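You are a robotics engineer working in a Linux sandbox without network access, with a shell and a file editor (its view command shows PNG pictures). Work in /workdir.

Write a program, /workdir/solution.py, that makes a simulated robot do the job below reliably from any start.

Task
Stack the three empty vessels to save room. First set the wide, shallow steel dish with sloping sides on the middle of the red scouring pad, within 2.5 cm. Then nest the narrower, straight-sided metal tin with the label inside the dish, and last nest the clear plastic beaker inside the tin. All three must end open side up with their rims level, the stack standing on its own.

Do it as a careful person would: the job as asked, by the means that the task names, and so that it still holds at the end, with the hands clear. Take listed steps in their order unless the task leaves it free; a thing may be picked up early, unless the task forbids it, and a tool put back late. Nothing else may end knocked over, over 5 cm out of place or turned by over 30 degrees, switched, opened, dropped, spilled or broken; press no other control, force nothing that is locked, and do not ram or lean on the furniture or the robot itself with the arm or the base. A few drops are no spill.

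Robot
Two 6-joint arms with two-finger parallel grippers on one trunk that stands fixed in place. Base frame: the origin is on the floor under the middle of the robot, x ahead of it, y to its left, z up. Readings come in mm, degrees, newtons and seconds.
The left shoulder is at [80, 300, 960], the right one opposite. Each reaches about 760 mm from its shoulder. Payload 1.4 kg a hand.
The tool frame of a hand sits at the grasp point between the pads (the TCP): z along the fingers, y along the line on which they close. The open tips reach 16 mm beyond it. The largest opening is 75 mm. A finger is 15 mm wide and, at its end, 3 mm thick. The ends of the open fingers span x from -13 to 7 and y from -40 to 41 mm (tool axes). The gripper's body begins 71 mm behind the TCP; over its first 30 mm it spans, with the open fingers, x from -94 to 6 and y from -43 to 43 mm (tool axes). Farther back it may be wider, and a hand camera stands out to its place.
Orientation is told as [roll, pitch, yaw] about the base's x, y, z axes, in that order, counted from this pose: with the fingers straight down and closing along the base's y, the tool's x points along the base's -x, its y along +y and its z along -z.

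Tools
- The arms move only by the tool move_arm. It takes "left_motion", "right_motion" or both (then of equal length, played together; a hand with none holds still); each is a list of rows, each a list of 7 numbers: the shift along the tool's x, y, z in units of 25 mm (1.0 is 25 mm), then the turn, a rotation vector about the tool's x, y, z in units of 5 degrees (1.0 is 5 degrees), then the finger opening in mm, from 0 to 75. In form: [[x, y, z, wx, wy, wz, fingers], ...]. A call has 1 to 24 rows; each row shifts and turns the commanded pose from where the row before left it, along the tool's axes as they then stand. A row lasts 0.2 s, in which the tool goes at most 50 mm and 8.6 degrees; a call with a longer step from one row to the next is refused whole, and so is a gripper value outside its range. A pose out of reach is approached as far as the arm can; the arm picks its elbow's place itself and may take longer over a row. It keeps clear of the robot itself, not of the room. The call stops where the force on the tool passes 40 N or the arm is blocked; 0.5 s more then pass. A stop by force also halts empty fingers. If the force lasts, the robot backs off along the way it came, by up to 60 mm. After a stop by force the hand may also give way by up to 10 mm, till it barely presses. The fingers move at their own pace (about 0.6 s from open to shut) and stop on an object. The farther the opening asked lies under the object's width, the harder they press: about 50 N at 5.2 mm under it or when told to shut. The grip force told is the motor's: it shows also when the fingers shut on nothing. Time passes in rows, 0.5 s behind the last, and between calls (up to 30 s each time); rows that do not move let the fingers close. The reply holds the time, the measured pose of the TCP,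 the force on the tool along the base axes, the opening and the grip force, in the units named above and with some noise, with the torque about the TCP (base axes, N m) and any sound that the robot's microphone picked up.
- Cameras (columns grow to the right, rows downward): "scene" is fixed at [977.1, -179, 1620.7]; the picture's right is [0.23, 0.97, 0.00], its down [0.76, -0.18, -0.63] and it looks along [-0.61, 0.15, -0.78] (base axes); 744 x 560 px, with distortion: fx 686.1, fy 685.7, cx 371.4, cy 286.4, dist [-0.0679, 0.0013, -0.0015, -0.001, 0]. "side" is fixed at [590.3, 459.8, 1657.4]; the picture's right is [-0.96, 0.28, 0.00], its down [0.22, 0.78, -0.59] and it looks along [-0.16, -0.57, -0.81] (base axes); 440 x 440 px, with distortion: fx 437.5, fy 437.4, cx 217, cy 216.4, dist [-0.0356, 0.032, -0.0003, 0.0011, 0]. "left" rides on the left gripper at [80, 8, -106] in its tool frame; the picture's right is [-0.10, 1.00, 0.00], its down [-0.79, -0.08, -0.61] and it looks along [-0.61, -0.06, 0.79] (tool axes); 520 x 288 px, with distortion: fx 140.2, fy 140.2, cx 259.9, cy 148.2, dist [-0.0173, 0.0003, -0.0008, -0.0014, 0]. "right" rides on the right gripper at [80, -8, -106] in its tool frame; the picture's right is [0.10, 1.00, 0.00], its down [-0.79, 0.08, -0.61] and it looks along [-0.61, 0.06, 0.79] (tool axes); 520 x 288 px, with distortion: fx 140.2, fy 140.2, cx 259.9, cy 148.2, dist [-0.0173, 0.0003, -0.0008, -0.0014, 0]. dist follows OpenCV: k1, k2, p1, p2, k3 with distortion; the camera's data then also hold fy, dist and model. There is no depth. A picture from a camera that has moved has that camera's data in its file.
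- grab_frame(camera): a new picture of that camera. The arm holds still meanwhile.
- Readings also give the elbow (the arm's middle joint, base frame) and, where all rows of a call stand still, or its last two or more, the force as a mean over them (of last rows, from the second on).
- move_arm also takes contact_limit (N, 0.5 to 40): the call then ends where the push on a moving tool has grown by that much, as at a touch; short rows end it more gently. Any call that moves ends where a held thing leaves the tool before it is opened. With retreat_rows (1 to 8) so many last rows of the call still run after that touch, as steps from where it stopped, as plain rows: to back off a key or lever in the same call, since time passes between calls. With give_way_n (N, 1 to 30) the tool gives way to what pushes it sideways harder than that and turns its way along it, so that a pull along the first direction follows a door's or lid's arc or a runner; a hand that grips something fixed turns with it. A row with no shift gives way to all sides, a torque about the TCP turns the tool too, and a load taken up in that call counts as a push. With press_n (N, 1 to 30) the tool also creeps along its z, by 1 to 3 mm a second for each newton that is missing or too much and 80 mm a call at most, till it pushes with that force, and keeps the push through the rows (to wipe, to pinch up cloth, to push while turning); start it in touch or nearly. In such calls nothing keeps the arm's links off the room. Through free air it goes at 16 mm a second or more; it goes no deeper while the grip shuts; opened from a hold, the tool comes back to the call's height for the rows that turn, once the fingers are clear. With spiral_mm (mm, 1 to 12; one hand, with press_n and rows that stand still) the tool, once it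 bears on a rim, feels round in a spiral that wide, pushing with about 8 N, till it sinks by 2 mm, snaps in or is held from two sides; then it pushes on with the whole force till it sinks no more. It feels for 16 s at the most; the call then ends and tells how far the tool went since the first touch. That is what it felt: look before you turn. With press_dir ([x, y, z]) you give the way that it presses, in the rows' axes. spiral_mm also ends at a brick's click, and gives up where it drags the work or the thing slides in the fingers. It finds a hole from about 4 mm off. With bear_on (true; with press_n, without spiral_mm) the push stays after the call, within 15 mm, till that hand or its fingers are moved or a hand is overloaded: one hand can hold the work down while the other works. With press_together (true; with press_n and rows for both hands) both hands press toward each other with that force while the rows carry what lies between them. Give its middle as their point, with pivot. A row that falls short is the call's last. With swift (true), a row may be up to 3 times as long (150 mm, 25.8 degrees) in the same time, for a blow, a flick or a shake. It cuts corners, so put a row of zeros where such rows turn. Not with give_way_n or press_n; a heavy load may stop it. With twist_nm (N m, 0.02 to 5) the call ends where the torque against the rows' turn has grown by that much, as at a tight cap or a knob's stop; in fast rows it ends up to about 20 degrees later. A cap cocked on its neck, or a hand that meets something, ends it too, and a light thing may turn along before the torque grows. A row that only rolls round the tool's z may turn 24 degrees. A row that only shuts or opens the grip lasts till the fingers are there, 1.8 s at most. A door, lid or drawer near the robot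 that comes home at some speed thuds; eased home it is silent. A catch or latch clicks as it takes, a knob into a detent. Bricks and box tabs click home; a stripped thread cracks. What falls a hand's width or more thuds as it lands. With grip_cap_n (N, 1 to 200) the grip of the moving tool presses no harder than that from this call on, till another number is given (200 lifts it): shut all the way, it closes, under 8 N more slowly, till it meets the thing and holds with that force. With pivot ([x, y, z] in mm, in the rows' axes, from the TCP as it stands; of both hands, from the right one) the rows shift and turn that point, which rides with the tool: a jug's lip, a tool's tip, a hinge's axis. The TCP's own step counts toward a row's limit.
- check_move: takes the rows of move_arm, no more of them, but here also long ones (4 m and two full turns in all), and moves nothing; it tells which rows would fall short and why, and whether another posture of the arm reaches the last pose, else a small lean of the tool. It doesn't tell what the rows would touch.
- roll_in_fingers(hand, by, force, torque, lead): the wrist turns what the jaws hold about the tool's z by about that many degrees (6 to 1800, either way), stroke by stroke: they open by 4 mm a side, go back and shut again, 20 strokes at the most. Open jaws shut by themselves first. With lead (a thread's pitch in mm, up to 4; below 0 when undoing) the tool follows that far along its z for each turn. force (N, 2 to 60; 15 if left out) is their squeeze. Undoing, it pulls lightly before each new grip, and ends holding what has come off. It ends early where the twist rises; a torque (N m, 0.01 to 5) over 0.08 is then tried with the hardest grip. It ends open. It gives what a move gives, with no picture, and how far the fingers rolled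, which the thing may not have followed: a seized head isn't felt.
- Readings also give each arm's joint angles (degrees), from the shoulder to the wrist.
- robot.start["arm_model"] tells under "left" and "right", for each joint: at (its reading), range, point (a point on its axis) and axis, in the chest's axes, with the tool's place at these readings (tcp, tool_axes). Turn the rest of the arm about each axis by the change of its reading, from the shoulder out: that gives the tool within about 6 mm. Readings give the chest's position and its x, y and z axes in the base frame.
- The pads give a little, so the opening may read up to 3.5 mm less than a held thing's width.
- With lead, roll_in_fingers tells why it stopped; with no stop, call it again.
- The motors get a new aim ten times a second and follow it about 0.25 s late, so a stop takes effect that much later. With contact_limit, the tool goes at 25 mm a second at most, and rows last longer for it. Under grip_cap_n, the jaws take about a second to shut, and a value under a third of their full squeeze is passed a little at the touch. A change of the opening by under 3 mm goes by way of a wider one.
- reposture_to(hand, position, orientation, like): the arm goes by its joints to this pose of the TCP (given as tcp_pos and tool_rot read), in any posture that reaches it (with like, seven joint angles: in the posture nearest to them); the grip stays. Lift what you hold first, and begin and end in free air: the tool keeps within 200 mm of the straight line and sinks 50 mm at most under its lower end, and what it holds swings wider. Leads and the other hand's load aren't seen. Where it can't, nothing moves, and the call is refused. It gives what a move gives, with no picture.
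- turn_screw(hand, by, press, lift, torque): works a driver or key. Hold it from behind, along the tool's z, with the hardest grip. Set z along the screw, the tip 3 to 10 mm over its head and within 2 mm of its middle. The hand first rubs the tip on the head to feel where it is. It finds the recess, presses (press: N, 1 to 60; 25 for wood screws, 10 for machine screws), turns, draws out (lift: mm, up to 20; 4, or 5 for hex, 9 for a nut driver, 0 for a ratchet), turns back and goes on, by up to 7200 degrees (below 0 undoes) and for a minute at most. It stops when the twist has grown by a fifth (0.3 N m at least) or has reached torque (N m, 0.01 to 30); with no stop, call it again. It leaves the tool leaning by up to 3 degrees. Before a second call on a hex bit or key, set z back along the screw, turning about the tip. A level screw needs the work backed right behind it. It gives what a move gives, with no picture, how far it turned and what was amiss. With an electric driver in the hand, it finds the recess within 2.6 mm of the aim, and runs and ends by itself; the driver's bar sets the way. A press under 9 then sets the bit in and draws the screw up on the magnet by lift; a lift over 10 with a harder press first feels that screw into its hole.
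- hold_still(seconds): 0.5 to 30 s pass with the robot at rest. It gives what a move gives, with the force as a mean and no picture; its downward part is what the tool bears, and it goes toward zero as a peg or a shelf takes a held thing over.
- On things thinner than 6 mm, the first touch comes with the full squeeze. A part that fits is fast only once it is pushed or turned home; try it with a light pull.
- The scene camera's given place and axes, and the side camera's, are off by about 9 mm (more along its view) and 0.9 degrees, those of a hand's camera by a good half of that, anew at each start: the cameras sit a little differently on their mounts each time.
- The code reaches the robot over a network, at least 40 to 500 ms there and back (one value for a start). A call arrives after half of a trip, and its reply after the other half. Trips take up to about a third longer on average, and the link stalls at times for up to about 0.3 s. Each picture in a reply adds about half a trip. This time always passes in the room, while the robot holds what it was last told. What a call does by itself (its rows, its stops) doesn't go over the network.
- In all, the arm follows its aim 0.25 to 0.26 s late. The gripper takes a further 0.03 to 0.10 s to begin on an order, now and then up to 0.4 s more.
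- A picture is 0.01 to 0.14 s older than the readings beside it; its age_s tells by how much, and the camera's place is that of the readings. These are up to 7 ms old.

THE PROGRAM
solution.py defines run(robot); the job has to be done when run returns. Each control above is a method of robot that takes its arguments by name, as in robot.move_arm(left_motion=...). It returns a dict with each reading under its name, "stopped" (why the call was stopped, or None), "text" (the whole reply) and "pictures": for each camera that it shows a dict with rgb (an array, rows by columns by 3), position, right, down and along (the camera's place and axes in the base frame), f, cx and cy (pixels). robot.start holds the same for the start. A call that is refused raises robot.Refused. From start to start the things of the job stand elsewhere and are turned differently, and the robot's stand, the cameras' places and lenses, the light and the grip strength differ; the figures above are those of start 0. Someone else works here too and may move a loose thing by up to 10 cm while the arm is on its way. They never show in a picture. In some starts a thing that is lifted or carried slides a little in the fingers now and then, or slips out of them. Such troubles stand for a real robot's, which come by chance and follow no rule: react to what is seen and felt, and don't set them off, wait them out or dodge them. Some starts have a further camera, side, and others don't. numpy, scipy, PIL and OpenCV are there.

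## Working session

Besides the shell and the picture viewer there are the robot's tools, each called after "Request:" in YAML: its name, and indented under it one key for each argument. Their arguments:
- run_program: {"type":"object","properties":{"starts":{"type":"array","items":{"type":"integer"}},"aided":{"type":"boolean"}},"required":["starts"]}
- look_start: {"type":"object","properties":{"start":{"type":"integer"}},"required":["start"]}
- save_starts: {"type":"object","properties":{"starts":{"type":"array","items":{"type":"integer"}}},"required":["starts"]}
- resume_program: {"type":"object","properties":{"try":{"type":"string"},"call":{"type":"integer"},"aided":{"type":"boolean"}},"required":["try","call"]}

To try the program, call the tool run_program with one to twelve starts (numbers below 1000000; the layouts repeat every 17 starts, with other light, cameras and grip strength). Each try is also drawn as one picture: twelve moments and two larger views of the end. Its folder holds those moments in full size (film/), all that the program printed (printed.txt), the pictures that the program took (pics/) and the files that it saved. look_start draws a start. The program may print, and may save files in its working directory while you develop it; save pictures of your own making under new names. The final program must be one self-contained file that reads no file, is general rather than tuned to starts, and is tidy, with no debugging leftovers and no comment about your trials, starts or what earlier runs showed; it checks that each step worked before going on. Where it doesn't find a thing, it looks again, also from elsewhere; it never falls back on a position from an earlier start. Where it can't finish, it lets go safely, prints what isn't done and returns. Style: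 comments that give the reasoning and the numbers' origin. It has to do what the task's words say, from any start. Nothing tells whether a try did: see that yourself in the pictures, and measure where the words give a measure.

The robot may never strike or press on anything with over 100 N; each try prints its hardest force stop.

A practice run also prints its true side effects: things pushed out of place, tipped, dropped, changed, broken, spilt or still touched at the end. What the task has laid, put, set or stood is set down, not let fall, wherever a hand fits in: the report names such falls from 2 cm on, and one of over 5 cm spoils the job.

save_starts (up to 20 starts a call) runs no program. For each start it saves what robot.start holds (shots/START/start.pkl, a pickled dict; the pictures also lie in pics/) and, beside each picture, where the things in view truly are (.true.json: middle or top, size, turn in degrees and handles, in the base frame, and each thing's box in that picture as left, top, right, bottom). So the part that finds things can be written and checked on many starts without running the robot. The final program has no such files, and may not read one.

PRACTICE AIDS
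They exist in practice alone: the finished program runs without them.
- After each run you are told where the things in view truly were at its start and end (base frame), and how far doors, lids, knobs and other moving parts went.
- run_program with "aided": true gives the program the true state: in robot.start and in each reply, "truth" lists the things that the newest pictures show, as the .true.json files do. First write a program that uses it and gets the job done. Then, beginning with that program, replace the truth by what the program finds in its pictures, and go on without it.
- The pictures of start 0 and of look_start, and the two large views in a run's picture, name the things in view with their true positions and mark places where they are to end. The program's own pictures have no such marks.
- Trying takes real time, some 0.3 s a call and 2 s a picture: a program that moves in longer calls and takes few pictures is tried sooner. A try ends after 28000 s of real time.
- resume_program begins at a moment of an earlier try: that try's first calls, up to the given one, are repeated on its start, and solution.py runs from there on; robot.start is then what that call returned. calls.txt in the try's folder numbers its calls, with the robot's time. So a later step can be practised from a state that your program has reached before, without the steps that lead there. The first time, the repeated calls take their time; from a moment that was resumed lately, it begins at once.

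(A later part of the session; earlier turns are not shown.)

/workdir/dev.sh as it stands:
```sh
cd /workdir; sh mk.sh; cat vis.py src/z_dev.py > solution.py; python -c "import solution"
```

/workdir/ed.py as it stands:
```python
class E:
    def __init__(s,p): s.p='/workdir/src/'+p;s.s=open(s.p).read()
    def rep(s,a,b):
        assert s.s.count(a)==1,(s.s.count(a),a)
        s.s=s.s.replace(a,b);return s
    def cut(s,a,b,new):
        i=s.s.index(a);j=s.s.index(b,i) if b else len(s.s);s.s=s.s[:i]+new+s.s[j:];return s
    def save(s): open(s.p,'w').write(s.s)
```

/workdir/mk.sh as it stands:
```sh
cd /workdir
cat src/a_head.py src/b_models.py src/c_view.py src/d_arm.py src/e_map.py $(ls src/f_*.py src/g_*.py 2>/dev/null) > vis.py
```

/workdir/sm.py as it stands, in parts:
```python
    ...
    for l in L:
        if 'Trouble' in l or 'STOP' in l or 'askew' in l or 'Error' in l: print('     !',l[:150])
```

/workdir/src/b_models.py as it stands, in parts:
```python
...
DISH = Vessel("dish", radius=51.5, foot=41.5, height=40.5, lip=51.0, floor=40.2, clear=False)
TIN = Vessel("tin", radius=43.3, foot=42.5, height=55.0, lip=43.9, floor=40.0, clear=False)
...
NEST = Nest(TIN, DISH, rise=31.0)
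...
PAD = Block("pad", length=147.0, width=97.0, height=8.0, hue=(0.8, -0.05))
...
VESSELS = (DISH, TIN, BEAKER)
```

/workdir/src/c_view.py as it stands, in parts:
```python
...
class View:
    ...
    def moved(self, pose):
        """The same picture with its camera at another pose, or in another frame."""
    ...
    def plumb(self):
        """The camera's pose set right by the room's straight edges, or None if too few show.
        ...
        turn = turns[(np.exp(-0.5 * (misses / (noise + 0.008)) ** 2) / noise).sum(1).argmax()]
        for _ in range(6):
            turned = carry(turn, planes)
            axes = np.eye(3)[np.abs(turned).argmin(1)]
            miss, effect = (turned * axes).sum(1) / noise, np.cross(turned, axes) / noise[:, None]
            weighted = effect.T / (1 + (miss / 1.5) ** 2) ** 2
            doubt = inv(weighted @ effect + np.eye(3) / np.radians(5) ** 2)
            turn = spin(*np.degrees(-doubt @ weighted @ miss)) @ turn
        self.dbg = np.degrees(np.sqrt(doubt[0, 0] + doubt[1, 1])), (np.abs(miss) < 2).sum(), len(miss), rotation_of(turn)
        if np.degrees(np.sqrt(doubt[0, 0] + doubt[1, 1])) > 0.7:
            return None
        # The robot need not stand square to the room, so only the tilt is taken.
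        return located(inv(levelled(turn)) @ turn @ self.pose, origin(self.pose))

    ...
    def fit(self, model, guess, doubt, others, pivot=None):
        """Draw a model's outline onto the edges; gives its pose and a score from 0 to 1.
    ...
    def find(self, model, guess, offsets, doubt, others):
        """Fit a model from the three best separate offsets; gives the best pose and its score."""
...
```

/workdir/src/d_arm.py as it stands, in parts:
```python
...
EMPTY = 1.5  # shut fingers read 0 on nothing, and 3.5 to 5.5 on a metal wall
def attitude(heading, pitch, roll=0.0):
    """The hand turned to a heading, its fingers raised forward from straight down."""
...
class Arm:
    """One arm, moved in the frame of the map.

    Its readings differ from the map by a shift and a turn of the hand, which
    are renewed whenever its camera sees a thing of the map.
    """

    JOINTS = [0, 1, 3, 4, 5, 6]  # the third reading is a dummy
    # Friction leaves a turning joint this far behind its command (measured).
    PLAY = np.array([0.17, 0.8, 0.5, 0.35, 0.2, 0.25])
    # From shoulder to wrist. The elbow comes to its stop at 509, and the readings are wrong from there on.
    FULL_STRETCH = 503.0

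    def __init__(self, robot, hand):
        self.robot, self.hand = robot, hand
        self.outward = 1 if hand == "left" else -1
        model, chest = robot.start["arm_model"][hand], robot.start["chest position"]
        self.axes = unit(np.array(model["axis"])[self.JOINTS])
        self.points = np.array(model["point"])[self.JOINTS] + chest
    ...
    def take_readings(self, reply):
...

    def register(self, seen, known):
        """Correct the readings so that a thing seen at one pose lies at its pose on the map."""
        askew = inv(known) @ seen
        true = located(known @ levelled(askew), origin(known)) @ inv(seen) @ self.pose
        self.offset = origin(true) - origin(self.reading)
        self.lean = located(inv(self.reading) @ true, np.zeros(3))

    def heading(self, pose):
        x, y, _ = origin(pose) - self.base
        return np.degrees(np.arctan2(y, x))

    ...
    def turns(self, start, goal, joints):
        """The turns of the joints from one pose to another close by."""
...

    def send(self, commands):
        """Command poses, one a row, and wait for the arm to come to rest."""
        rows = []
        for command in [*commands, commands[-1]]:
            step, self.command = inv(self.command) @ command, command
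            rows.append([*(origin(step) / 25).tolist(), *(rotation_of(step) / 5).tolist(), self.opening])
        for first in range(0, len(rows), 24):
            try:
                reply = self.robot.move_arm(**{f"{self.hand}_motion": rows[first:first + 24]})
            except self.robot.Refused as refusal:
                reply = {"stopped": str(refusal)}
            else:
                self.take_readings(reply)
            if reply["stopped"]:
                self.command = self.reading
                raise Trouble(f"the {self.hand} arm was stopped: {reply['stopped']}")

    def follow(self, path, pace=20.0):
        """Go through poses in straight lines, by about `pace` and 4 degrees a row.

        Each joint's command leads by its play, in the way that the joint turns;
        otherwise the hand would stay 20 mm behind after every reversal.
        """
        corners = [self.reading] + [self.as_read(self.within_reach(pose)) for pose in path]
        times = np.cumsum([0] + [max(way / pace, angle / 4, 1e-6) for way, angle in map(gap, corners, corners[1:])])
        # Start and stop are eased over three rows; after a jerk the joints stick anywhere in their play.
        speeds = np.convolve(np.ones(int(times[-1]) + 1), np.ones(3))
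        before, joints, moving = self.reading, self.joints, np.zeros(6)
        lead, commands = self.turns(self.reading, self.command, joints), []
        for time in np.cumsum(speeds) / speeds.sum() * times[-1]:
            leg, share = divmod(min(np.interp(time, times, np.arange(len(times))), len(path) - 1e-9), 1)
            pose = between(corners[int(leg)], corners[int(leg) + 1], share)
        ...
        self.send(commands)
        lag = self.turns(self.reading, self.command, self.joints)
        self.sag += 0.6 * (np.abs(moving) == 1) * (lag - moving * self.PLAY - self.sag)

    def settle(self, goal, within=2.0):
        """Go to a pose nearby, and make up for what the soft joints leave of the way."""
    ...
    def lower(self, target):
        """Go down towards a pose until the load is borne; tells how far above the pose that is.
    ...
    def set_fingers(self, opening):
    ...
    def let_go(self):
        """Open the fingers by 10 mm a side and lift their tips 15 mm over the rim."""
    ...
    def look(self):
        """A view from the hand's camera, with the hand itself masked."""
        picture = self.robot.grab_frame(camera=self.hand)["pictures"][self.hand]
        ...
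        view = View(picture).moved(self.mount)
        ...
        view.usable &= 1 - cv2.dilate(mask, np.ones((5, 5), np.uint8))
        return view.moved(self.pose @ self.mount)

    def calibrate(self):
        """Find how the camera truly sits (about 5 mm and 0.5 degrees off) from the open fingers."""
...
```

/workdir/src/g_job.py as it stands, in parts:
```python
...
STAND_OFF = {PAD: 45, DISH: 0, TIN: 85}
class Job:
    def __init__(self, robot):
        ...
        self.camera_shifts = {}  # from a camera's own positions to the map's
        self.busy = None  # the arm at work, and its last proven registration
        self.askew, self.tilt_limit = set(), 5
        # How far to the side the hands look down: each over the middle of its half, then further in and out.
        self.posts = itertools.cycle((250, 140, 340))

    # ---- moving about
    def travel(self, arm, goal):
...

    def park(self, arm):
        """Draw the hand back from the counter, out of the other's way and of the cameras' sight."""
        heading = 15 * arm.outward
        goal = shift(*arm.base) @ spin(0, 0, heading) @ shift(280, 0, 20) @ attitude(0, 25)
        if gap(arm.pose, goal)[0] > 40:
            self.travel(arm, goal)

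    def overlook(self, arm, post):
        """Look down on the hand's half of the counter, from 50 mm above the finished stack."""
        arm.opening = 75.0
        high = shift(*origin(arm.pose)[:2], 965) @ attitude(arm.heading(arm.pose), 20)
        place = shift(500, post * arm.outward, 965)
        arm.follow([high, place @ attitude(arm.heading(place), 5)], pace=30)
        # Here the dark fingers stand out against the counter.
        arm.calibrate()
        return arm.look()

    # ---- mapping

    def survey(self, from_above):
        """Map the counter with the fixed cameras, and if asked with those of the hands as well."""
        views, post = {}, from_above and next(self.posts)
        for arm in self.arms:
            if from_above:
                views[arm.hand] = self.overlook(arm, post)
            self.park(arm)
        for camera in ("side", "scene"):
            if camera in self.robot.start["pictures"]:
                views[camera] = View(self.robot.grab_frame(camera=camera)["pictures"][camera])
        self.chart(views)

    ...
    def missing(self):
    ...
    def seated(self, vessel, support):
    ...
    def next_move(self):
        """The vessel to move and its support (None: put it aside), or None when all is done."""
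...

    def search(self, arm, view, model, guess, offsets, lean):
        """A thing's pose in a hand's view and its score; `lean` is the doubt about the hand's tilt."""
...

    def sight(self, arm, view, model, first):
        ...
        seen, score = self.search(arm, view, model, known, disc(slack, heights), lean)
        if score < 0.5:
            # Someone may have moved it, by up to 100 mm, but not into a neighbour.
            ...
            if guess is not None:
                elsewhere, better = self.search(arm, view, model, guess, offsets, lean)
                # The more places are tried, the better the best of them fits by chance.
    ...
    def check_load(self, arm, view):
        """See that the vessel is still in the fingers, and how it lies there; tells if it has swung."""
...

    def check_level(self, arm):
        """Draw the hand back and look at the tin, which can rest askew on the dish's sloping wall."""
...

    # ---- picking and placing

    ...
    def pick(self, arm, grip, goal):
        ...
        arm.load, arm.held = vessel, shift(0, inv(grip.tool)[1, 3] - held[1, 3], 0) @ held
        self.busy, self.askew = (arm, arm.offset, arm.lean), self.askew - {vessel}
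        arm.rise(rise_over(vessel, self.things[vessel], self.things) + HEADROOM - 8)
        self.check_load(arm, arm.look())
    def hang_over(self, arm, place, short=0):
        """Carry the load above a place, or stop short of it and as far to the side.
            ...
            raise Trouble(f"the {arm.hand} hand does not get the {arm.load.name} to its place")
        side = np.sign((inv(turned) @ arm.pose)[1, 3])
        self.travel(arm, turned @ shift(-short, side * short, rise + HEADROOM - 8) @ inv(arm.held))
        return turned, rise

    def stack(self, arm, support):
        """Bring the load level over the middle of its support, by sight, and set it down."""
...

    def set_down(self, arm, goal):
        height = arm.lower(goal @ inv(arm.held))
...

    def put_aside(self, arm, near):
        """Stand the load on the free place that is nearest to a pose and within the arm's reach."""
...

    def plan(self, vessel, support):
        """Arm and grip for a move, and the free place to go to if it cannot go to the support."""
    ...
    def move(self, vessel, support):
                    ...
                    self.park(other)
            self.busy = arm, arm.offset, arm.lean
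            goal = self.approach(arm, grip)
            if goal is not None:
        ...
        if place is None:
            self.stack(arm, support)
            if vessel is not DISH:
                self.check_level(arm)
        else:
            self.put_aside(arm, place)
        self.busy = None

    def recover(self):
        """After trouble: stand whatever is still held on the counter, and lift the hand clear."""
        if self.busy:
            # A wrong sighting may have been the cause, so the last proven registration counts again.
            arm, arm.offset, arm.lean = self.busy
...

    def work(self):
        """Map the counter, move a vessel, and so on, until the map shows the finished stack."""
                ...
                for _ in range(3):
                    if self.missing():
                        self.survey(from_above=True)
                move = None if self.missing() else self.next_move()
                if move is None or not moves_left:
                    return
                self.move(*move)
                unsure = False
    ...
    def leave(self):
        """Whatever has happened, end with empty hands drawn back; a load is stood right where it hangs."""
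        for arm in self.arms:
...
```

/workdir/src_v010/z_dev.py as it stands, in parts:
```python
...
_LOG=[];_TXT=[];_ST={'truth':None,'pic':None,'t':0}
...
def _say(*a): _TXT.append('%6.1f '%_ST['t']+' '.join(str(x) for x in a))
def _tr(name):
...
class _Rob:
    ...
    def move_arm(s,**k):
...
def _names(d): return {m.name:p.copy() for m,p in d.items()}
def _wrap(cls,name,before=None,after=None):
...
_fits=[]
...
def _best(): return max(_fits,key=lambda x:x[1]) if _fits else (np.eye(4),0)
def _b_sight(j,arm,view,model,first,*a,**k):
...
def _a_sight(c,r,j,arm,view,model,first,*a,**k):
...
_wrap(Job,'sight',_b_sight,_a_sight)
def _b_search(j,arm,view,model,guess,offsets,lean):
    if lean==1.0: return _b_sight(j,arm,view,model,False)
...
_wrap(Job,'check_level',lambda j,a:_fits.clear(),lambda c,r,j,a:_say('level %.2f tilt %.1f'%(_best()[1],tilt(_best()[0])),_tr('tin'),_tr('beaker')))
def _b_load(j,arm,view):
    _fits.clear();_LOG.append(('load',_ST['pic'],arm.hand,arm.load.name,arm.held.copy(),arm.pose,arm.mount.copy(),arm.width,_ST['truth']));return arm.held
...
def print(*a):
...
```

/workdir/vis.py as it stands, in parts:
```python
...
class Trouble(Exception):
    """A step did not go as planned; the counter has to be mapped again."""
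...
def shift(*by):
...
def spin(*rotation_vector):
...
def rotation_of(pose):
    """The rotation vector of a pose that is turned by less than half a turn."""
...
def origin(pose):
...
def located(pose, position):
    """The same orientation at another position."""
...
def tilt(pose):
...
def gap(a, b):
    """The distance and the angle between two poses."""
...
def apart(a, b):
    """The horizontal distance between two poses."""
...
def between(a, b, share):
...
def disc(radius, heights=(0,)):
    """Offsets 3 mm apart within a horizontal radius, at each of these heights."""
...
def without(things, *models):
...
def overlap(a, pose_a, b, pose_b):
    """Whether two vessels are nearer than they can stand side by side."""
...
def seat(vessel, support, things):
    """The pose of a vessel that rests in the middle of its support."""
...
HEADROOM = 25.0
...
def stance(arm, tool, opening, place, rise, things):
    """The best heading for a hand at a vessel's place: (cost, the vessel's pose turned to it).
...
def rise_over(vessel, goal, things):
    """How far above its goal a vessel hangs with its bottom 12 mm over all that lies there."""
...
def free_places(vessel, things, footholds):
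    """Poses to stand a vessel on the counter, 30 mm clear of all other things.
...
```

```bash
cd /workdir; python - <<'EOF'
from ed import E
e=E('c_view.py')
e.rep('''        self.dbg = np.degrees(np.sqrt(doubt[0, 0] + doubt[1, 1])), (np.abs(miss) < 2).sum(), len(miss), rotation_of(turn)
''','')
e.save()
e=E('d_arm.py')
e.cut('''    Its readings differ from the map''','''    """

    JOINTS''','''    Its readings differ from the map by a lean of the hand, which each picture
    of its camera renews, and by a shift, renewed when that shows a thing of the map.
''')
e.cut('    def register(self','    def heading(','''    def register(self, seen, known):
        """Correct the readings so that a thing seen at one pose lies at its place on the map."""
        self.offset = self.offset + origin(known) - origin(seen)

''')
e.cut('    def send(self','    def follow(','''    def send(self, commands):
        """Command poses, one a row, and wait for the arm to come to rest."""
        poses = [self.command]
        for command in [*commands, commands[-1]]:
            way, angle = gap(poses[-1], command)
            count = int(max(way / 48, angle / 8.4)) + 1  # a row may go 50 mm and 8.6 degrees
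            poses += [between(poses[-1], command, (k + 1) / count) for k in range(count)]
        for first in range(0, len(poses) - 1, 24):
            part = poses[first:first + 25]
            steps = [inv(a) @ b for a, b in zip(part, part[1:])]
            rows = [[*(origin(step) / 25).tolist(), *(rotation_of(step) / 5).tolist(), self.opening] for step in steps]
            try:
                reply = self.robot.move_arm(**{f"{self.hand}_motion": rows})
            except self.robot.Refused as refusal:
                raise Trouble(f"a move of the {self.hand} arm was refused: {refusal}") from None
            self.take_readings(reply)
            self.command = self.reading if reply["stopped"] else part[-1]
            if reply["stopped"]:
                raise Trouble(f"the {self.hand} arm was {reply['stopped']}")

''')
e.rep('''        lead, commands = self.turns(self.reading, self.command, joints), []
''','''        lead, commands = np.clip(self.turns(self.reading, self.command, joints), -self.BLOCKED, self.BLOCKED), []
''')
e.rep('''        lag = self.turns(self.reading, self.command, self.joints)
        self.sag += 0.6 * (np.abs(moving) == 1) * (lag - moving * self.PLAY - self.sag)
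''','''        if gap(self.reading, self.command)[0] > 50:
            raise Trouble(f"the {self.hand} arm does not get where it is sent")
        lag = self.turns(self.reading, self.command, self.joints)
        if np.abs(lag).max() < self.BLOCKED:
            self.sag += 0.6 * (np.abs(moving) == 1) * (lag - moving * self.PLAY - self.sag)
''')
e.rep('''    # From shoulder to wrist. The elbow''','''    BLOCKED = 2.5  # play and load together make less lag than this
    # From shoulder to wrist. The elbow''')
e.rep('''        return view.moved(self.pose @ self.mount)
''','''        upright = view.moved(self.pose @ self.mount).plumb()
        if upright is not None:
            self.lean = located(inv(self.reading) @ upright @ inv(self.mount), np.zeros(3))
        return view.moved(self.pose @ self.mount)
''')
e.rep('''"""A view from the hand's camera, with the hand itself masked."""''','''"""A view from the hand's camera, set upright and with the hand itself masked."""''')
e.save()

e=E('g_job.py')
e.rep('''        self.busy = None  # the arm at work, and its last proven registration
''','''        self.busy = None  # the arm at work
        self.gripped = None  # where its hand closed on the load, and its offset there
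''')
e.rep('''        self.askew, self.tilt_limit = set(), 5
        # How far to the side the hands look down: each over the middle of its half, then further in and out.
        self.posts = itertools.cycle((250, 140, 340))
''','''        self.askew, self.tilt_limit = set(), 4
        # The headings at which the hands look down: over the middle of their halves, then further in and out.
        self.posts = itertools.cycle((-7, -25, 10))
''')
e.cut('    def park(self','    # ---- mapping','''    def park(self, arm):
        """Draw the hand back from the counter, out of the other's way and of the cameras' sight."""
        goal = shift(*arm.base) @ spin(0, 0, 15 * arm.outward) @ shift(280, 0, 20) @ attitude(0, 25)
        if gap(arm.pose, goal)[0] > 40:
            self.travel(arm, goal)

    def overlook(self, arm, heading):
        """Look down on the hand's half of the counter, from 50 mm above the finished stack."""
        arm.opening = 75.0
        # Any steeper or further out, and the wrist comes to its stop.
        goal = shift(*arm.base[:2], 965) @ spin(0, 0, heading * arm.outward) @ shift(385, 0, 0) @ attitude(0, 12)
        self.travel(arm, goal)
        # Here the dark fingers stand out against the counter.
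        arm.calibrate()
        view = arm.look()
        self.park(arm)
        return view

''')
e.cut('''        views, post = {}''','''        for camera in ("side", "scene"):''','''        for arm in self.arms:
            self.park(arm)
        views = {}
        if from_above:
            heading = next(self.posts)
            views = {arm.hand: self.overlook(arm, heading) for arm in self.arms}
''')
e.cut('    def search(self','''        if score < 0.5:''','''    def search(self, arm, view, model, guess, offsets, doubt):
        """A thing's pose in a hand's view and its score; `doubt` is that of its position at an offset."""
        others = without(self.things, model, DISH if model is NEST else None, TIN if model is NEST else None)
        if arm.load:
            others[arm.load] = arm.pose @ arm.held
        # The view is upright to 1 degree, and its heading right to 3.
        return view.find(model, guess, offsets, (doubt, doubt, doubt / 2, 1, 1, 3), others)

    def sight(self, arm, view, model, first):
        """Find a thing of the map in a hand's view and register the arm by it; tells if it was moved."""
        known = self.things[model]
        # Little of the nested tin shows from the side, so it is sought together with the dish.
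        shape = NEST if model is TIN and arm.load else model
        # After a long way the readings may be 35 mm off, after a short one a third of that.
        # In height they are 25 off until a grip has proven the registration.
        slack, heights = 36 if first else 12, range(-24, 25, 8) if first and not arm.load else (-8, 0, 8)
        seen, score = self.search(arm, view, shape, known, disc(slack, heights), 8)
''')
e.rep("self.search(arm, view, model, guess, offsets, lean)","self.search(arm, view, shape, guess, offsets, 8)")
e.cut('    def check_level(self','    # ---- picking and placing','''    def check_level(self):
        """Look closely at the nested tin, which can rest askew on the dish's sloping wall."""
        place = self.things[TIN]
        arm = min(self.arms, key=lambda arm: norm(origin(place) - arm.base))
        self.travel(arm, place @ spin(0, 0, arm.heading(place)) @ shift(-70, 55 * arm.outward, 80) @ attitude(0, 35))
        view = arm.look()
        self.park(arm)
        offsets, others = disc(30, range(-24, 25, 8)), without(self.things, TIN)
        nest, _ = view.find(NEST, place, offsets, (8, 8, 8, 1, 1, 1), {})
        view = view.moved(shift(*origin(place) - origin(nest)) @ view.pose)
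        seen, score = max((view.find(TIN, place @ spin(*turn, 0), disc(6), (4, 4, 3, 5, 5, 5), others)
                           for turn in ((0, 0), (9, 0), (-9, 0), (0, 9), (0, -9))), key=lambda fit: fit[1])
        # The tilt is seen to about 1.5 degrees; each new try makes do with a little more.
        if score > 0.4 and tilt(seen) > self.tilt_limit:
            print(f"The tin lies {tilt(seen):.0f} degrees askew.")
            self.askew, self.tilt_limit = {TIN}, self.tilt_limit + 2

''')
e.rep('''        self.busy, self.askew = (arm, arm.offset, arm.lean), self.askew - {vessel}
''','''        self.gripped, self.askew = (arm.pose, arm.offset), self.askew - {vessel}
''')
e.rep('''        side = np.sign((inv(turned) @ arm.pose)[1, 3])
''','''        # A load beside the hand must not get between camera and support; else the nearer side is taken.
        beside = inv(arm.held)[1, 3]
        side = np.sign(-beside if abs(beside) > 20 else (inv(turned) @ arm.pose)[1, 3])
''')
e.cut('    def stack(self','    def set_down(','''    def line_up(self, arm, support):
        """Bring the load level over the middle of its support, by sight.

        Gives the load's pose when seated, or None if load or support has shifted meanwhile.
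        """
        goal, rise = self.hang_over(arm, seat(arm.load, support, self.things), STAND_OFF[support])
        view = arm.look()
        if self.check_load(arm, view) | self.sight(arm, view, support, first=True):
            return None
        over = shift(0, 0, rise) @ goal
        if STAND_OFF[support]:
            self.travel(arm, over @ inv(arm.held))
        # The tin has 6 mm of room in the dish and stays as tilted as it is put in; the others have 13 or more.
        exact = 2.0 if arm.load is TIN else 4.0
        for k in range(6):
            arm.settle(over @ inv(arm.held))
            view = arm.look()
            self.check_load(arm, view)
            if support is not PAD:  # without its ends, the pad's outline would fit anywhere along it
                seen, score = self.search(arm, view, support, self.things[support], disc(9), 3)
                if score < 0.22:  # half of the tin's rim alone gives 0.3
                    return None
                arm.register(seen, self.things[support])
            load, allowed = arm.pose @ arm.held, exact * (1 if k < 4 else 2)
            if apart(load, over) < allowed and tilt(load) < 0.75 * allowed:
                return goal
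        return None

    def stack(self, arm, support):
        for _ in range(4):
            goal = self.line_up(arm, support)
            if goal is not None:
                return self.set_down(arm, goal)
        raise Trouble(f"the {arm.load.name} does not come to lie over the {support.name}")

''')
e.cut('    def put_aside(self','    def plan(','''    def put_back(self, arm):
        """Stand the load where it came from, or on a free place near there."""
        source, others = self.things[arm.load], without(self.things, arm.load)
        places = free_places(arm.load, self.things, self.footholds)
        if not any(overlap(arm.load, source, other, others[other]) for other in others if other in VESSELS):
            places.append(source)
        costs = [stance(arm, inv(arm.held), arm.width, place, 12, others)[0] + 0.2 * apart(place, source) for place in places]
        if min(costs, default=np.inf) < np.inf:
            self.set_down(arm, self.hang_over(arm, places[np.argmin(costs)])[0])
        else:
            self.undo_grip(arm)

    def undo_grip(self, arm):
        """The last resort: take the hand back to where it closed, and let go once the load is borne."""
        hand, _ = self.gripped
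        self.travel(arm, shift(0, 0, rise_over(arm.load, self.things[arm.load], self.things) + HEADROOM) @ hand)
        arm.lower(hand)
        arm.let_go()

''')
e.rep('''            self.busy = arm, arm.offset, arm.lean
''','''            self.busy = arm
''')
e.rep('''            self.stack(arm, support)
            if vessel is not DISH:
                self.check_level(arm)
        else:
            self.put_aside(arm, place)
''','''            self.stack(arm, support)
        else:
            self.set_down(arm, self.hang_over(arm, place)[0])
''')
e.cut('''        if self.busy:
''','    def work(self','''        arm = self.busy
        if arm:
            if arm.load:
                _, arm.offset = self.gripped  # a later sighting may have been wrong
                arm.set_fingers(0)  # a stop halts the fingers, so the width tells only now
            if arm.load and arm.width > EMPTY:
                self.put_back(arm)
            else:
                arm.let_go()
                arm.offset = np.zeros(3)
            self.park(arm)
            self.busy = None

''')
e.rep('''                move = None if self.missing() else self.next_move()
''','''                if self.missing():
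                    return
                if self.seated(TIN, DISH):
                    self.check_level()
                move = self.next_move()
''')
e.cut('''        """Whatever has happened''','''                self.park(arm)
            except''','''        """Whatever has happened, end with empty hands drawn back."""
        for arm in self.arms:
            try:
                if arm.load:
                    self.undo_grip(arm)
''')
e.save()

e=E('z_dev.py')
e.cut('def _b_search(','def _b_load(','''def _b_search(j,arm,view,model,guess,offsets,doubt):
    if doubt==3: return _b_sight(j,arm,view,model,False)
def _a_search(c,r,j,arm,view,model,guess,offsets,doubt):
    if doubt==3:
        a=copy.copy(arm);a.register(r[0],guess);_a_sight(c,False,j,a,view,model,False)
_wrap(Job,'search',_b_search,_a_search)
def _a_level(c,r,j):
    n=max(_fits[:3],key=lambda x:x[1]);del _fits[:3];_LOG.append(('level',_ST['pic'],_names(j.things),_ST['truth']))
    _say('level %.2f tilt %.1f nest %.2f'%(_best()[1],tilt(_best()[0]),n[1]),(origin(n[0])-origin(j.things[TIN])).round(),_tr('tin'),_tr('beaker'))
_wrap(Job,'check_level',lambda j:_fits.clear(),_a_level)
_wrap(View,'plumb',after=lambda c,r,v:r is None and _say('NO PLUMB'))
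''')
e.save()
EOF
sh dev.sh; sed -i "s/or 'Error' in l/or 'Error' in l or 'PLUMB' in l/" sm.py; (export OMP_NUM_THREADS=1; cat t_sv.py | head -30; python t_sv.py both 011_start41 011_start38 010_start6 010_start5 | cut -c1-170 | tail -24)
```

```text
# replay of logged surveys with the fixed cameras; prints evidence of the true and the best false guess
from rp import *
import vis,sys,os
runs=sys.argv[2:];mode=sys.argv[1]
rec=[]
_c=vis.confirm
def conf(views,vessel,guess,others):
    r=_c(views,vessel,guess,others);rec.append((vessel,r[0],r[1]));return r
vis.confirm=conf
for run in runs:
    L=log(run);last=None
    for i,e in enumerate(L):
        if e[0]!='survey': continue
        T=e[3];key=[(np.array(T[NM[k]]['centre'])//6).tolist() for k in ('dish','tin','beaker')]
        if key==last: continue
        last=key;views={}
        for k in (i-2,i-1):
            if L[k][0]=='pic' and L[k][1] in (('side','scene') if mode=='both' else ('scene',)): views[L[k][1]]=View(pic(L,k))
        j=Job.__new__(Job);j.camera_shifts={};j.footholds=[]
        old=e[2];bias=origin(old['pad'])-origin(tpose(T,'pad'))
        j.things={M[k]:shift(*bias)@tpose(T,k) for k in e[1]};rec.clear();j.chart(views)
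        bias=origin(j.things[PAD])-origin(tpose(T,'pad'));line=run[4:].ljust(9)
        for v in VESSELS:
            t=shift(*bias)@tpose(T,v.name)
            good=max([x[2] for x in rec if x[0] is v and apart(x[1],t)<15]+[0]);bad=max([x[2] for x in rec if x[0] is v and apart(x[1],t)>20]+[0])
            line+='| %s %.2f/%.2f '%('N' if T[NM[v.name]]['foot_top_z'][0]>804 else ' ',good,bad)+('e%3.0f t%4.1f(%d)'%(apart(j.things[v],t),tilt(j.things[v]),T[NM[v.name]]['tilt']) if v in j.things else 'MISSING     ')
        print(line,'B' if BRUSH in j.things else '-',flush=True)
start41  | N 0.68/0.17 e  1 t 0.0(0)|   0.46/0.00 e  5 t 0.0(0)|   0.95/0.00 e  1 t 0.0(0) B
start41  | N 0.64/0.00 e  1 t 0.0(0)| N 0.52/0.00 e  2 t 0.0(3)|   0.97/0.04 e  1 t 0.0(0) B
start41  | N 0.69/0.00 e  1 t 0.0(0)| N 0.32/0.00 e  2 t 0.0(3)| N 0.80/0.00 e  2 t 0.0(3) B
start38  |   0.34/0.00 e  5 t 0.0(0)|   0.38/0.00 e  6 t 0.0(0)|   0.56/0.00 e  4 t 0.0(0) B
start38  |   0.35/0.07 e  5 t 0.0(0)|   0.37/0.00 e  6 t 0.0(0)|   0.59/0.00 e  5 t 0.0(0) B
start38  |   0.34/0.06 e  5 t 0.0(0)|   0.38/0.00 e  6 t 0.0(0)|   0.55/0.00 e  5 t 0.0(0) B
start38  | N 0.35/0.02 e  1 t 0.0(0)|   0.37/0.00 e  6 t 0.0(0)|   0.56/0.00 e  5 t 0.0(0) B
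start38  |   0.34/0.02 e  4 t 0.0(0)|   0.37/0.00 e  6 t 0.0(0)|   0.56/0.00 e  3 t 0.0(0) B
start38  | N 0.37/0.02 e  2 t 0.0(0)|   0.37/0.00 e  6 t 0.0(0)|   0.58/0.00 e  4 t 0.0(0) B
start38  | N 0.35/0.02 e  2 t 0.0(0)|   0.38/0.00 e  6 t 0.0(0)|   0.56/0.00 e  4 t 0.0(0) B
start38  | N 0.40/0.00 e  4 t 0.0(0)|   0.37/0.00 e  5 t 0.0(0)|   0.58/0.00 e  5 t 0.0(0) B
start38  |   0.34/0.02 e  3 t 0.0(0)|   0.37/0.00 e  6 t 0.0(0)|   0.57/0.00 e  5 t 0.0(0) B
start38  | N 0.43/0.02 e  1 t 0.0(0)|   0.37/0.00 e  6 t 0.0(0)|   0.57/0.00 e  4 t 0.0(0) B
start38  | N 0.33/0.10 e  2 t 0.0(0)| N 0.34/0.00 e  2 t 0.0(2)|   0.51/0.00 e  4 t 0.0(0) B
start38  | N 0.34/0.10 e  2 t 0.0(0)| N 0.17/0.00 e  1 t 0.0(2)| N 0.47/0.16 e  2 t 0.0(2) B
start6   |   0.05/0.11 MISSING     |   0.16/0.00 e  2 t 0.0(0)|   0.52/0.07 e  2 t 0.0(0) B
start6   | N 0.36/0.06 e  0 t 0.0(0)|   0.18/0.01 e  3 t 0.0(0)|   0.54/0.08 e  2 t 0.0(0) B
start6   | N 0.39/0.00 e  1 t 0.0(0)| N 0.15/0.00 e  1 t 0.0(1)|   0.53/0.13 e  3 t 0.0(0) B
start6   | N 0.41/0.06 e  0 t 0.0(0)| N 0.09/0.00 e  1 t 0.0(2)| N 0.12/0.07 e  1 t 0.0(2) B
start5   |   0.48/0.15 e  1 t 0.0(0)|   0.79/0.00 e  3 t 0.0(0)|   0.74/0.10 e  3 t 0.0(0) B
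start5   | N 0.76/0.00 e  0 t 0.0(0)|   0.80/0.00 e  3 t 0.0(0)|   0.73/0.16 e  4 t 0.0(0) B
start5   | N 0.75/0.00 e  0 t 0.0(0)|   0.69/0.00 e  1 t 0.0(0)|   0.75/0.13 e  4 t 0.0(0) B
start5   | N 0.73/0.00 e  1 t 0.0(0)| N 0.50/0.01 e  2 t 0.0(1)|   0.73/0.08 e  4 t 0.0(0) B
start5   | N 0.76/0.00 e  1 t 0.0(0)| N 0.34/0.01 e  3 t 0.0(2)| N 0.81/0.46 e  3 t 0.0(2) B
```

Request:
run_program:
  starts: [58,35,36,37,39]
  aided: true

```text
start 58: the program ran to its end; ended at 229 s after 109 calls; force stops 0; side effects: none; picture: runs/012_start58/film.png
truly, at the start (base frame, mm): weighing dish middle [574.0, -141.0, 820.0], turned 45.0 degrees; scouring pad middle [551.0, 84.0, 805.0], turned 45.0 degrees; scrap tin middle [553.0, -304.0, 828.0], turned 7.0 degrees; degreaser beaker middle [647.0, 226.0, 843.0], turned 161.0 degrees; nail brush middle [575.0, 338.0, 817.0], turned -90.0 degrees; jaws drawer middle [652.0, 285.0, 687.0], slid to 0.0 (shut 0.0, open 420.0); green start button middle [736.0, -335.0, 850.0], slid to -0.0 (shut 0.0, open 4.0); black stop button middle [736.0, -385.0, 850.0], slid to -0.0 (shut 0.0, open 4.0); blue count clear button middle [736.0, -435.0, 850.0], slid to -0.0 (shut 0.0, open 4.0); cell light switch middle [732.0, -506.0, 852.0], turned to 90.0 degrees (shut 0.0, open 90.0); console emergency stop middle [719.0, -550.0, 935.0], slid to 0.0 (shut 0.0, open 8.0); collets drawer middle [652.0, 285.0, 557.0], slid to 0.0 (shut 0.0, open 420.0); main switch middle [732.0, -581.0, 852.0], turned to 90.0 degrees (shut 0.0, open 90.0)
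truly, at the end (base frame, mm): weighing dish middle [551.0, 85.0, 829.0], turned 75.0 degrees; scouring pad middle [551.0, 84.0, 804.0], turned 45.0 degrees; scrap tin middle [551.0, 85.0, 853.0], turned 60.0 degrees; degreaser beaker middle [558.0, 83.0, 872.0], turned 144.0 degrees; nail brush middle [575.0, 338.0, 817.0], turned -90.0 degrees; green start button middle [736.0, -335.0, 850.0], slid to -0.0 (shut 0.0, open 4.0); black stop button middle [736.0, -385.0, 850.0], slid to -0.0 (shut 0.0, open 4.0); console emergency stop middle [719.0, -550.0, 935.0], slid to 0.0 (shut 0.0, open 8.0); blue count clear button middle [736.0, -435.0, 850.0], slid to -0.0 (shut 0.0, open 4.0); jaws drawer middle [652.0, 285.0, 687.0], slid to 0.0 (shut 0.0, open 420.0)
truly, parts that move: jaws drawer slides from 0 (shut) to 420 (open) mm: 0 at the start, 0 to 0 on the way, 0 at the end; green start button slides from 0 (shut) to 4 (open) mm: -0 at the start, -0 to -0 on the way, -0 at the end; black stop button slides from 0 (shut) to 4 (open) mm: -0 at the start, -0 to -0 on the way, -0 at the end; blue count clear button slides from 0 (shut) to 4 (open) mm: -0 at the start, -0 to -0 on the way, -0 at the end; cell light switch turns from 0 (shut) to 90 (open) degrees: 90 at the start, 90 to 90 on the way, 90 at the end; console emergency stop slides from 0 (shut) to 8 (open) mm: 0 at the start, 0 to 0 on the way, 0 at the end; collets drawer slides from 0 (shut) to 420 (open) mm: 0 at the start, 0 to 0 on the way, 0 at the end; main switch turns from 0 (shut) to 90 (open) degrees: 90 at the start, 90 to 90 on the way, 90 at the end
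The three vessels are stacked on the pad.

start 35: the program ran to its end; ended at 196 s after 99 calls; force stops 0; side effects: none; picture: runs/012_start35/film.png
truly, at the start (base frame, mm): weighing dish middle [543.0, -193.0, 820.0], turned 171.0 degrees; scouring pad middle [682.0, -31.0, 805.0], turned 149.0 degrees; scrap tin middle [655.0, -461.0, 828.0], turned -10.0 degrees; degreaser beaker middle [537.0, 63.0, 843.0], turned 148.0 degrees; nail brush middle [625.0, 228.0, 817.0], turned -90.0 degrees; jaws drawer middle [702.0, 235.0, 687.0], slid to 0.0 (shut 0.0, open 420.0); green start button middle [786.0, -385.0, 850.0], slid to -0.0 (shut 0.0, open 4.0); black stop button middle [786.0, -435.0, 850.0], slid to -0.0 (shut 0.0, open 4.0); blue count clear button middle [786.0, -485.0, 850.0], slid to -0.0 (shut 0.0, open 4.0)
truly, at the end (base frame, mm): weighing dish middle [688.0, -24.0, 829.0], turned 149.0 degrees; scouring pad middle [682.0, -31.0, 804.0], turned 149.0 degrees; scrap tin middle [688.0, -25.0, 853.0], turned 3.0 degrees; degreaser beaker middle [692.0, -31.0, 872.0], turned 134.0 degrees; nail brush middle [625.0, 228.0, 817.0], turned -90.0 degrees
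truly, parts that move: jaws drawer slides from 0 (shut) to 420 (open) mm: 0 at the start, 0 to 0 on the way, 0 at the end; green start button slides from 0 (shut) to 4 (open) mm: -0 at the start, -0 to -0 on the way, -0 at the end; black stop button slides from 0 (shut) to 4 (open) mm: -0 at the start, -0 to -0 on the way, -0 at the end; blue count clear button slides from 0 (shut) to 4 (open) mm: -0 at the start, -0 to -0 on the way, -0 at the end; cell light switch turns from 0 (shut) to 90 (open) degrees: 90 at the start, 90 to 90 on the way, 90 at the end; console emergency stop slides from 0 (shut) to 8 (open) mm: 0 at the start, 0 to 0 on the way, 0 at the end; narrow cupboard door turns from 0 (shut) to 100 (open) degrees: 0 at the start, 0 to 0 on the way, 0 at the end; main switch turns from 0 (shut) to 90 (open) degrees: 90 at the start, 90 to 90 on the way, 90 at the end
The three vessels are stacked on the pad.

start 36: the program ran to its end; ended at 207 s after 111 calls; force stops 0; side effects: none; picture: runs/012_start36/film.png
truly, at the start (base frame, mm): weighing dish middle [522.0, -25.0, 820.0], turned -122.0 degrees; scouring pad middle [505.0, 179.0, 805.0], turned 82.0 degrees; scrap tin middle [649.0, -228.0, 828.0], turned 80.0 degrees; degreaser beaker middle [556.0, 330.0, 843.0], turned -178.0 degrees; nail brush middle [575.0, 440.0, 817.0], turned -90.0 degrees; jaws drawer middle [652.0, 185.0, 687.0], slid to 0.0 (shut 0.0, open 420.0); green start button middle [736.0, -435.0, 850.0], slid to -0.0 (shut 0.0, open 4.0); black stop button middle [736.0, -485.0, 850.0], slid to -0.0 (shut 0.0, open 4.0); blue count clear button middle [736.0, -535.0, 850.0], slid to -0.0 (shut 0.0, open 4.0); collets drawer middle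 [652.0, 185.0, 557.0], slid to 0.0 (shut 0.0, open 420.0)
truly, at the end (base frame, mm): weighing dish middle [509.0, 175.0, 829.0], turned -91.0 degrees; scouring pad middle [506.0, 179.0, 804.0], turned 82.0 degrees; scrap tin middle [510.0, 175.0, 853.0], turned 132.0 degrees; degreaser beaker middle [519.0, 172.0, 871.0], turned 163.0 degrees; nail brush middle [575.0, 440.0, 817.0], turned -90.0 degrees; green start button middle [736.0, -435.0, 850.0], slid to -0.0 (shut 0.0, open 4.0)
truly, parts that move: jaws drawer slides from 0 (shut) to 420 (open) mm: 0 at the start, 0 to 0 on the way, 0 at the end; green start button slides from 0 (shut) to 4 (open) mm: -0 at the start, -0 to -0 on the way, -0 at the end; black stop button slides from 0 (shut) to 4 (open) mm: -0 at the start, -0 to -0 on the way, -0 at the end; blue count clear button slides from 0 (shut) to 4 (open) mm: -0 at the start, -0 to -0 on the way, -0 at the end; collets drawer slides from 0 (shut) to 420 (open) mm: 0 at the start, 0 to 0 on the way, 0 at the end; cell light switch turns from 0 (shut) to 90 (open) degrees: 90 at the start, 90 to 90 on the way, 90 at the end
The three vessels are stacked on the pad.

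start 37: the program ran to its end; ended at 214 s after 98 calls; force stops 0; side effects: none; picture: runs/012_start37/film.png
truly, at the start (base frame, mm): weighing dish middle [529.0, -94.0, 820.0], turned -177.0 degrees; scouring pad middle [616.0, 60.0, 805.0], turned 12.0 degrees; scrap tin middle [584.0, -332.0, 828.0], turned -6.0 degrees; degreaser beaker middle [546.0, 177.0, 843.0], turned -29.0 degrees; nail brush middle [575.0, 338.0, 817.0], turned -90.0 degrees; jaws drawer middle [652.0, 285.0, 687.0], slid to 0.0 (shut 0.0, open 420.0); green start button middle [736.0, -335.0, 850.0], slid to -0.0 (shut 0.0, open 4.0); black stop button middle [736.0, -385.0, 850.0], slid to -0.0 (shut 0.0, open 4.0); blue count clear button middle [736.0, -435.0, 850.0], slid to -0.0 (shut 0.0, open 4.0); cell light switch middle [732.0, -506.0, 852.0], turned to 90.0 degrees (shut 0.0, open 90.0); console emergency stop middle [719.0, -550.0, 935.0], slid to 0.0 (shut 0.0, open 8.0); collets drawer middle [652.0, 285.0, 557.0], slid to 0.0 (shut 0.0, open 420.0); main switch middle [732.0, -581.0, 852.0], turned to 90.0 degrees (shut 0.0, open 90.0)
truly, at the end (base frame, mm): weighing dish middle [618.0, 63.0, 829.0], turned -164.0 degrees; scouring pad middle [617.0, 60.0, 804.0], turned 12.0 degrees; scrap tin middle [618.0, 63.0, 853.0], turned 62.0 degrees; degreaser beaker middle [621.0, 58.0, 872.0], turned -40.0 degrees; nail brush middle [575.0, 338.0, 817.0], turned -90.0 degrees; black stop button middle [736.0, -385.0, 850.0], slid to -0.0 (shut 0.0, open 4.0); green start button middle [736.0, -335.0, 850.0], slid to -0.0 (shut 0.0, open 4.0); console emergency stop middle [719.0, -550.0, 935.0], slid to 0.0 (shut 0.0, open 8.0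); blue count clear button middle [736.0, -435.0, 850.0], slid to -0.0 (shut 0.0, open 4.0); jaws drawer middle [652.0, 285.0, 687.0], slid to 0.0 (shut 0.0, open 420.0); cell light switch middle [732.0, -506.0, 852.0], turned to 90.0 degrees (shut 0.0, open 90.0)
truly, parts that move: jaws drawer slides from 0 (shut) to 420 (open) mm: 0 at the start, 0 to 0 on the way, 0 at the end; green start button slides from 0 (shut) to 4 (open) mm: -0 at the start, -0 to -0 on the way, -0 at the end; black stop button slides from 0 (shut) to 4 (open) mm: -0 at the start, -0 to -0 on the way, -0 at the end; blue count clear button slides from 0 (shut) to 4 (open) mm: -0 at the start, -0 to -0 on the way, -0 at the end; cell light switch turns from 0 (shut) to 90 (open) degrees: 90 at the start, 90 to 90 on the way, 90 at the end; console emergency stop slides from 0 (shut) to 8 (open) mm: 0 at the start, 0 to 0 on the way, 0 at the end; collets drawer slides from 0 (shut) to 420 (open) mm: 0 at the start, 0 to 0 on the way, 0 at the end; main switch turns from 0 (shut) to 90 (open) degrees: 90 at the start, 90 to 90 on the way, 90 at the end
The three vessels are stacked on the pad.

start 39: the program ran to its end; ended at 270 s after 132 calls; force stops 0; side effects: none; picture: runs/012_start39/film.png
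truly, at the start (base frame, mm): weighing dish middle [602.0, -21.0, 820.0], turned -80.0 degrees; scouring pad middle [589.0, 195.0, 805.0], turned 96.0 degrees; scrap tin middle [553.0, -205.0, 828.0], turned -150.0 degrees; degreaser beaker middle [710.0, 464.0, 843.0], turned 142.0 degrees; nail brush middle [625.0, 490.0, 817.0], turned -90.0 degrees; jaws drawer middle [702.0, 235.0, 687.0], slid to 0.0 (shut 0.0, open 420.0); green start button middle [786.0, -385.0, 850.0], slid to -0.0 (shut 0.0, open 4.0); black stop button middle [786.0, -435.0, 850.0], slid to -0.0 (shut 0.0, open 4.0); blue count clear button middle [786.0, -485.0, 850.0], slid to -0.0 (shut 0.0, open 4.0)
truly, at the end (base frame, mm): weighing dish middle [594.0, 196.0, 829.0], turned -55.0 degrees; scouring pad middle [590.0, 194.0, 804.0], turned 96.0 degrees; scrap tin middle [593.0, 196.0, 853.0], turned -100.0 degrees; degreaser beaker middle [597.0, 194.0, 872.0], turned 107.0 degrees; nail brush middle [625.0, 490.0, 817.0], turned -90.0 degrees
truly, parts that move: jaws drawer slides from 0 (shut) to 420 (open) mm: 0 at the start, 0 to 0 on the way, 0 at the end; green start button slides from 0 (shut) to 4 (open) mm: -0 at the start, -0 to -0 on the way, -0 at the end; black stop button slides from 0 (shut) to 4 (open) mm: -0 at the start, -0 to -0 on the way, -0 at the end; blue count clear button slides from 0 (shut) to 4 (open) mm: -0 at the start, -0 to -0 on the way, -0 at the end; collets drawer slides from 0 (shut) to 420 (open) mm: 0 at the start, 0 to 0 on the way, 0 at the end; narrow cupboard door turns from 0 (shut) to 100 (open) degrees: 0 at the start, 0 to 0 on the way, 0 at the end
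The three vessels are stacked on the pad.
```

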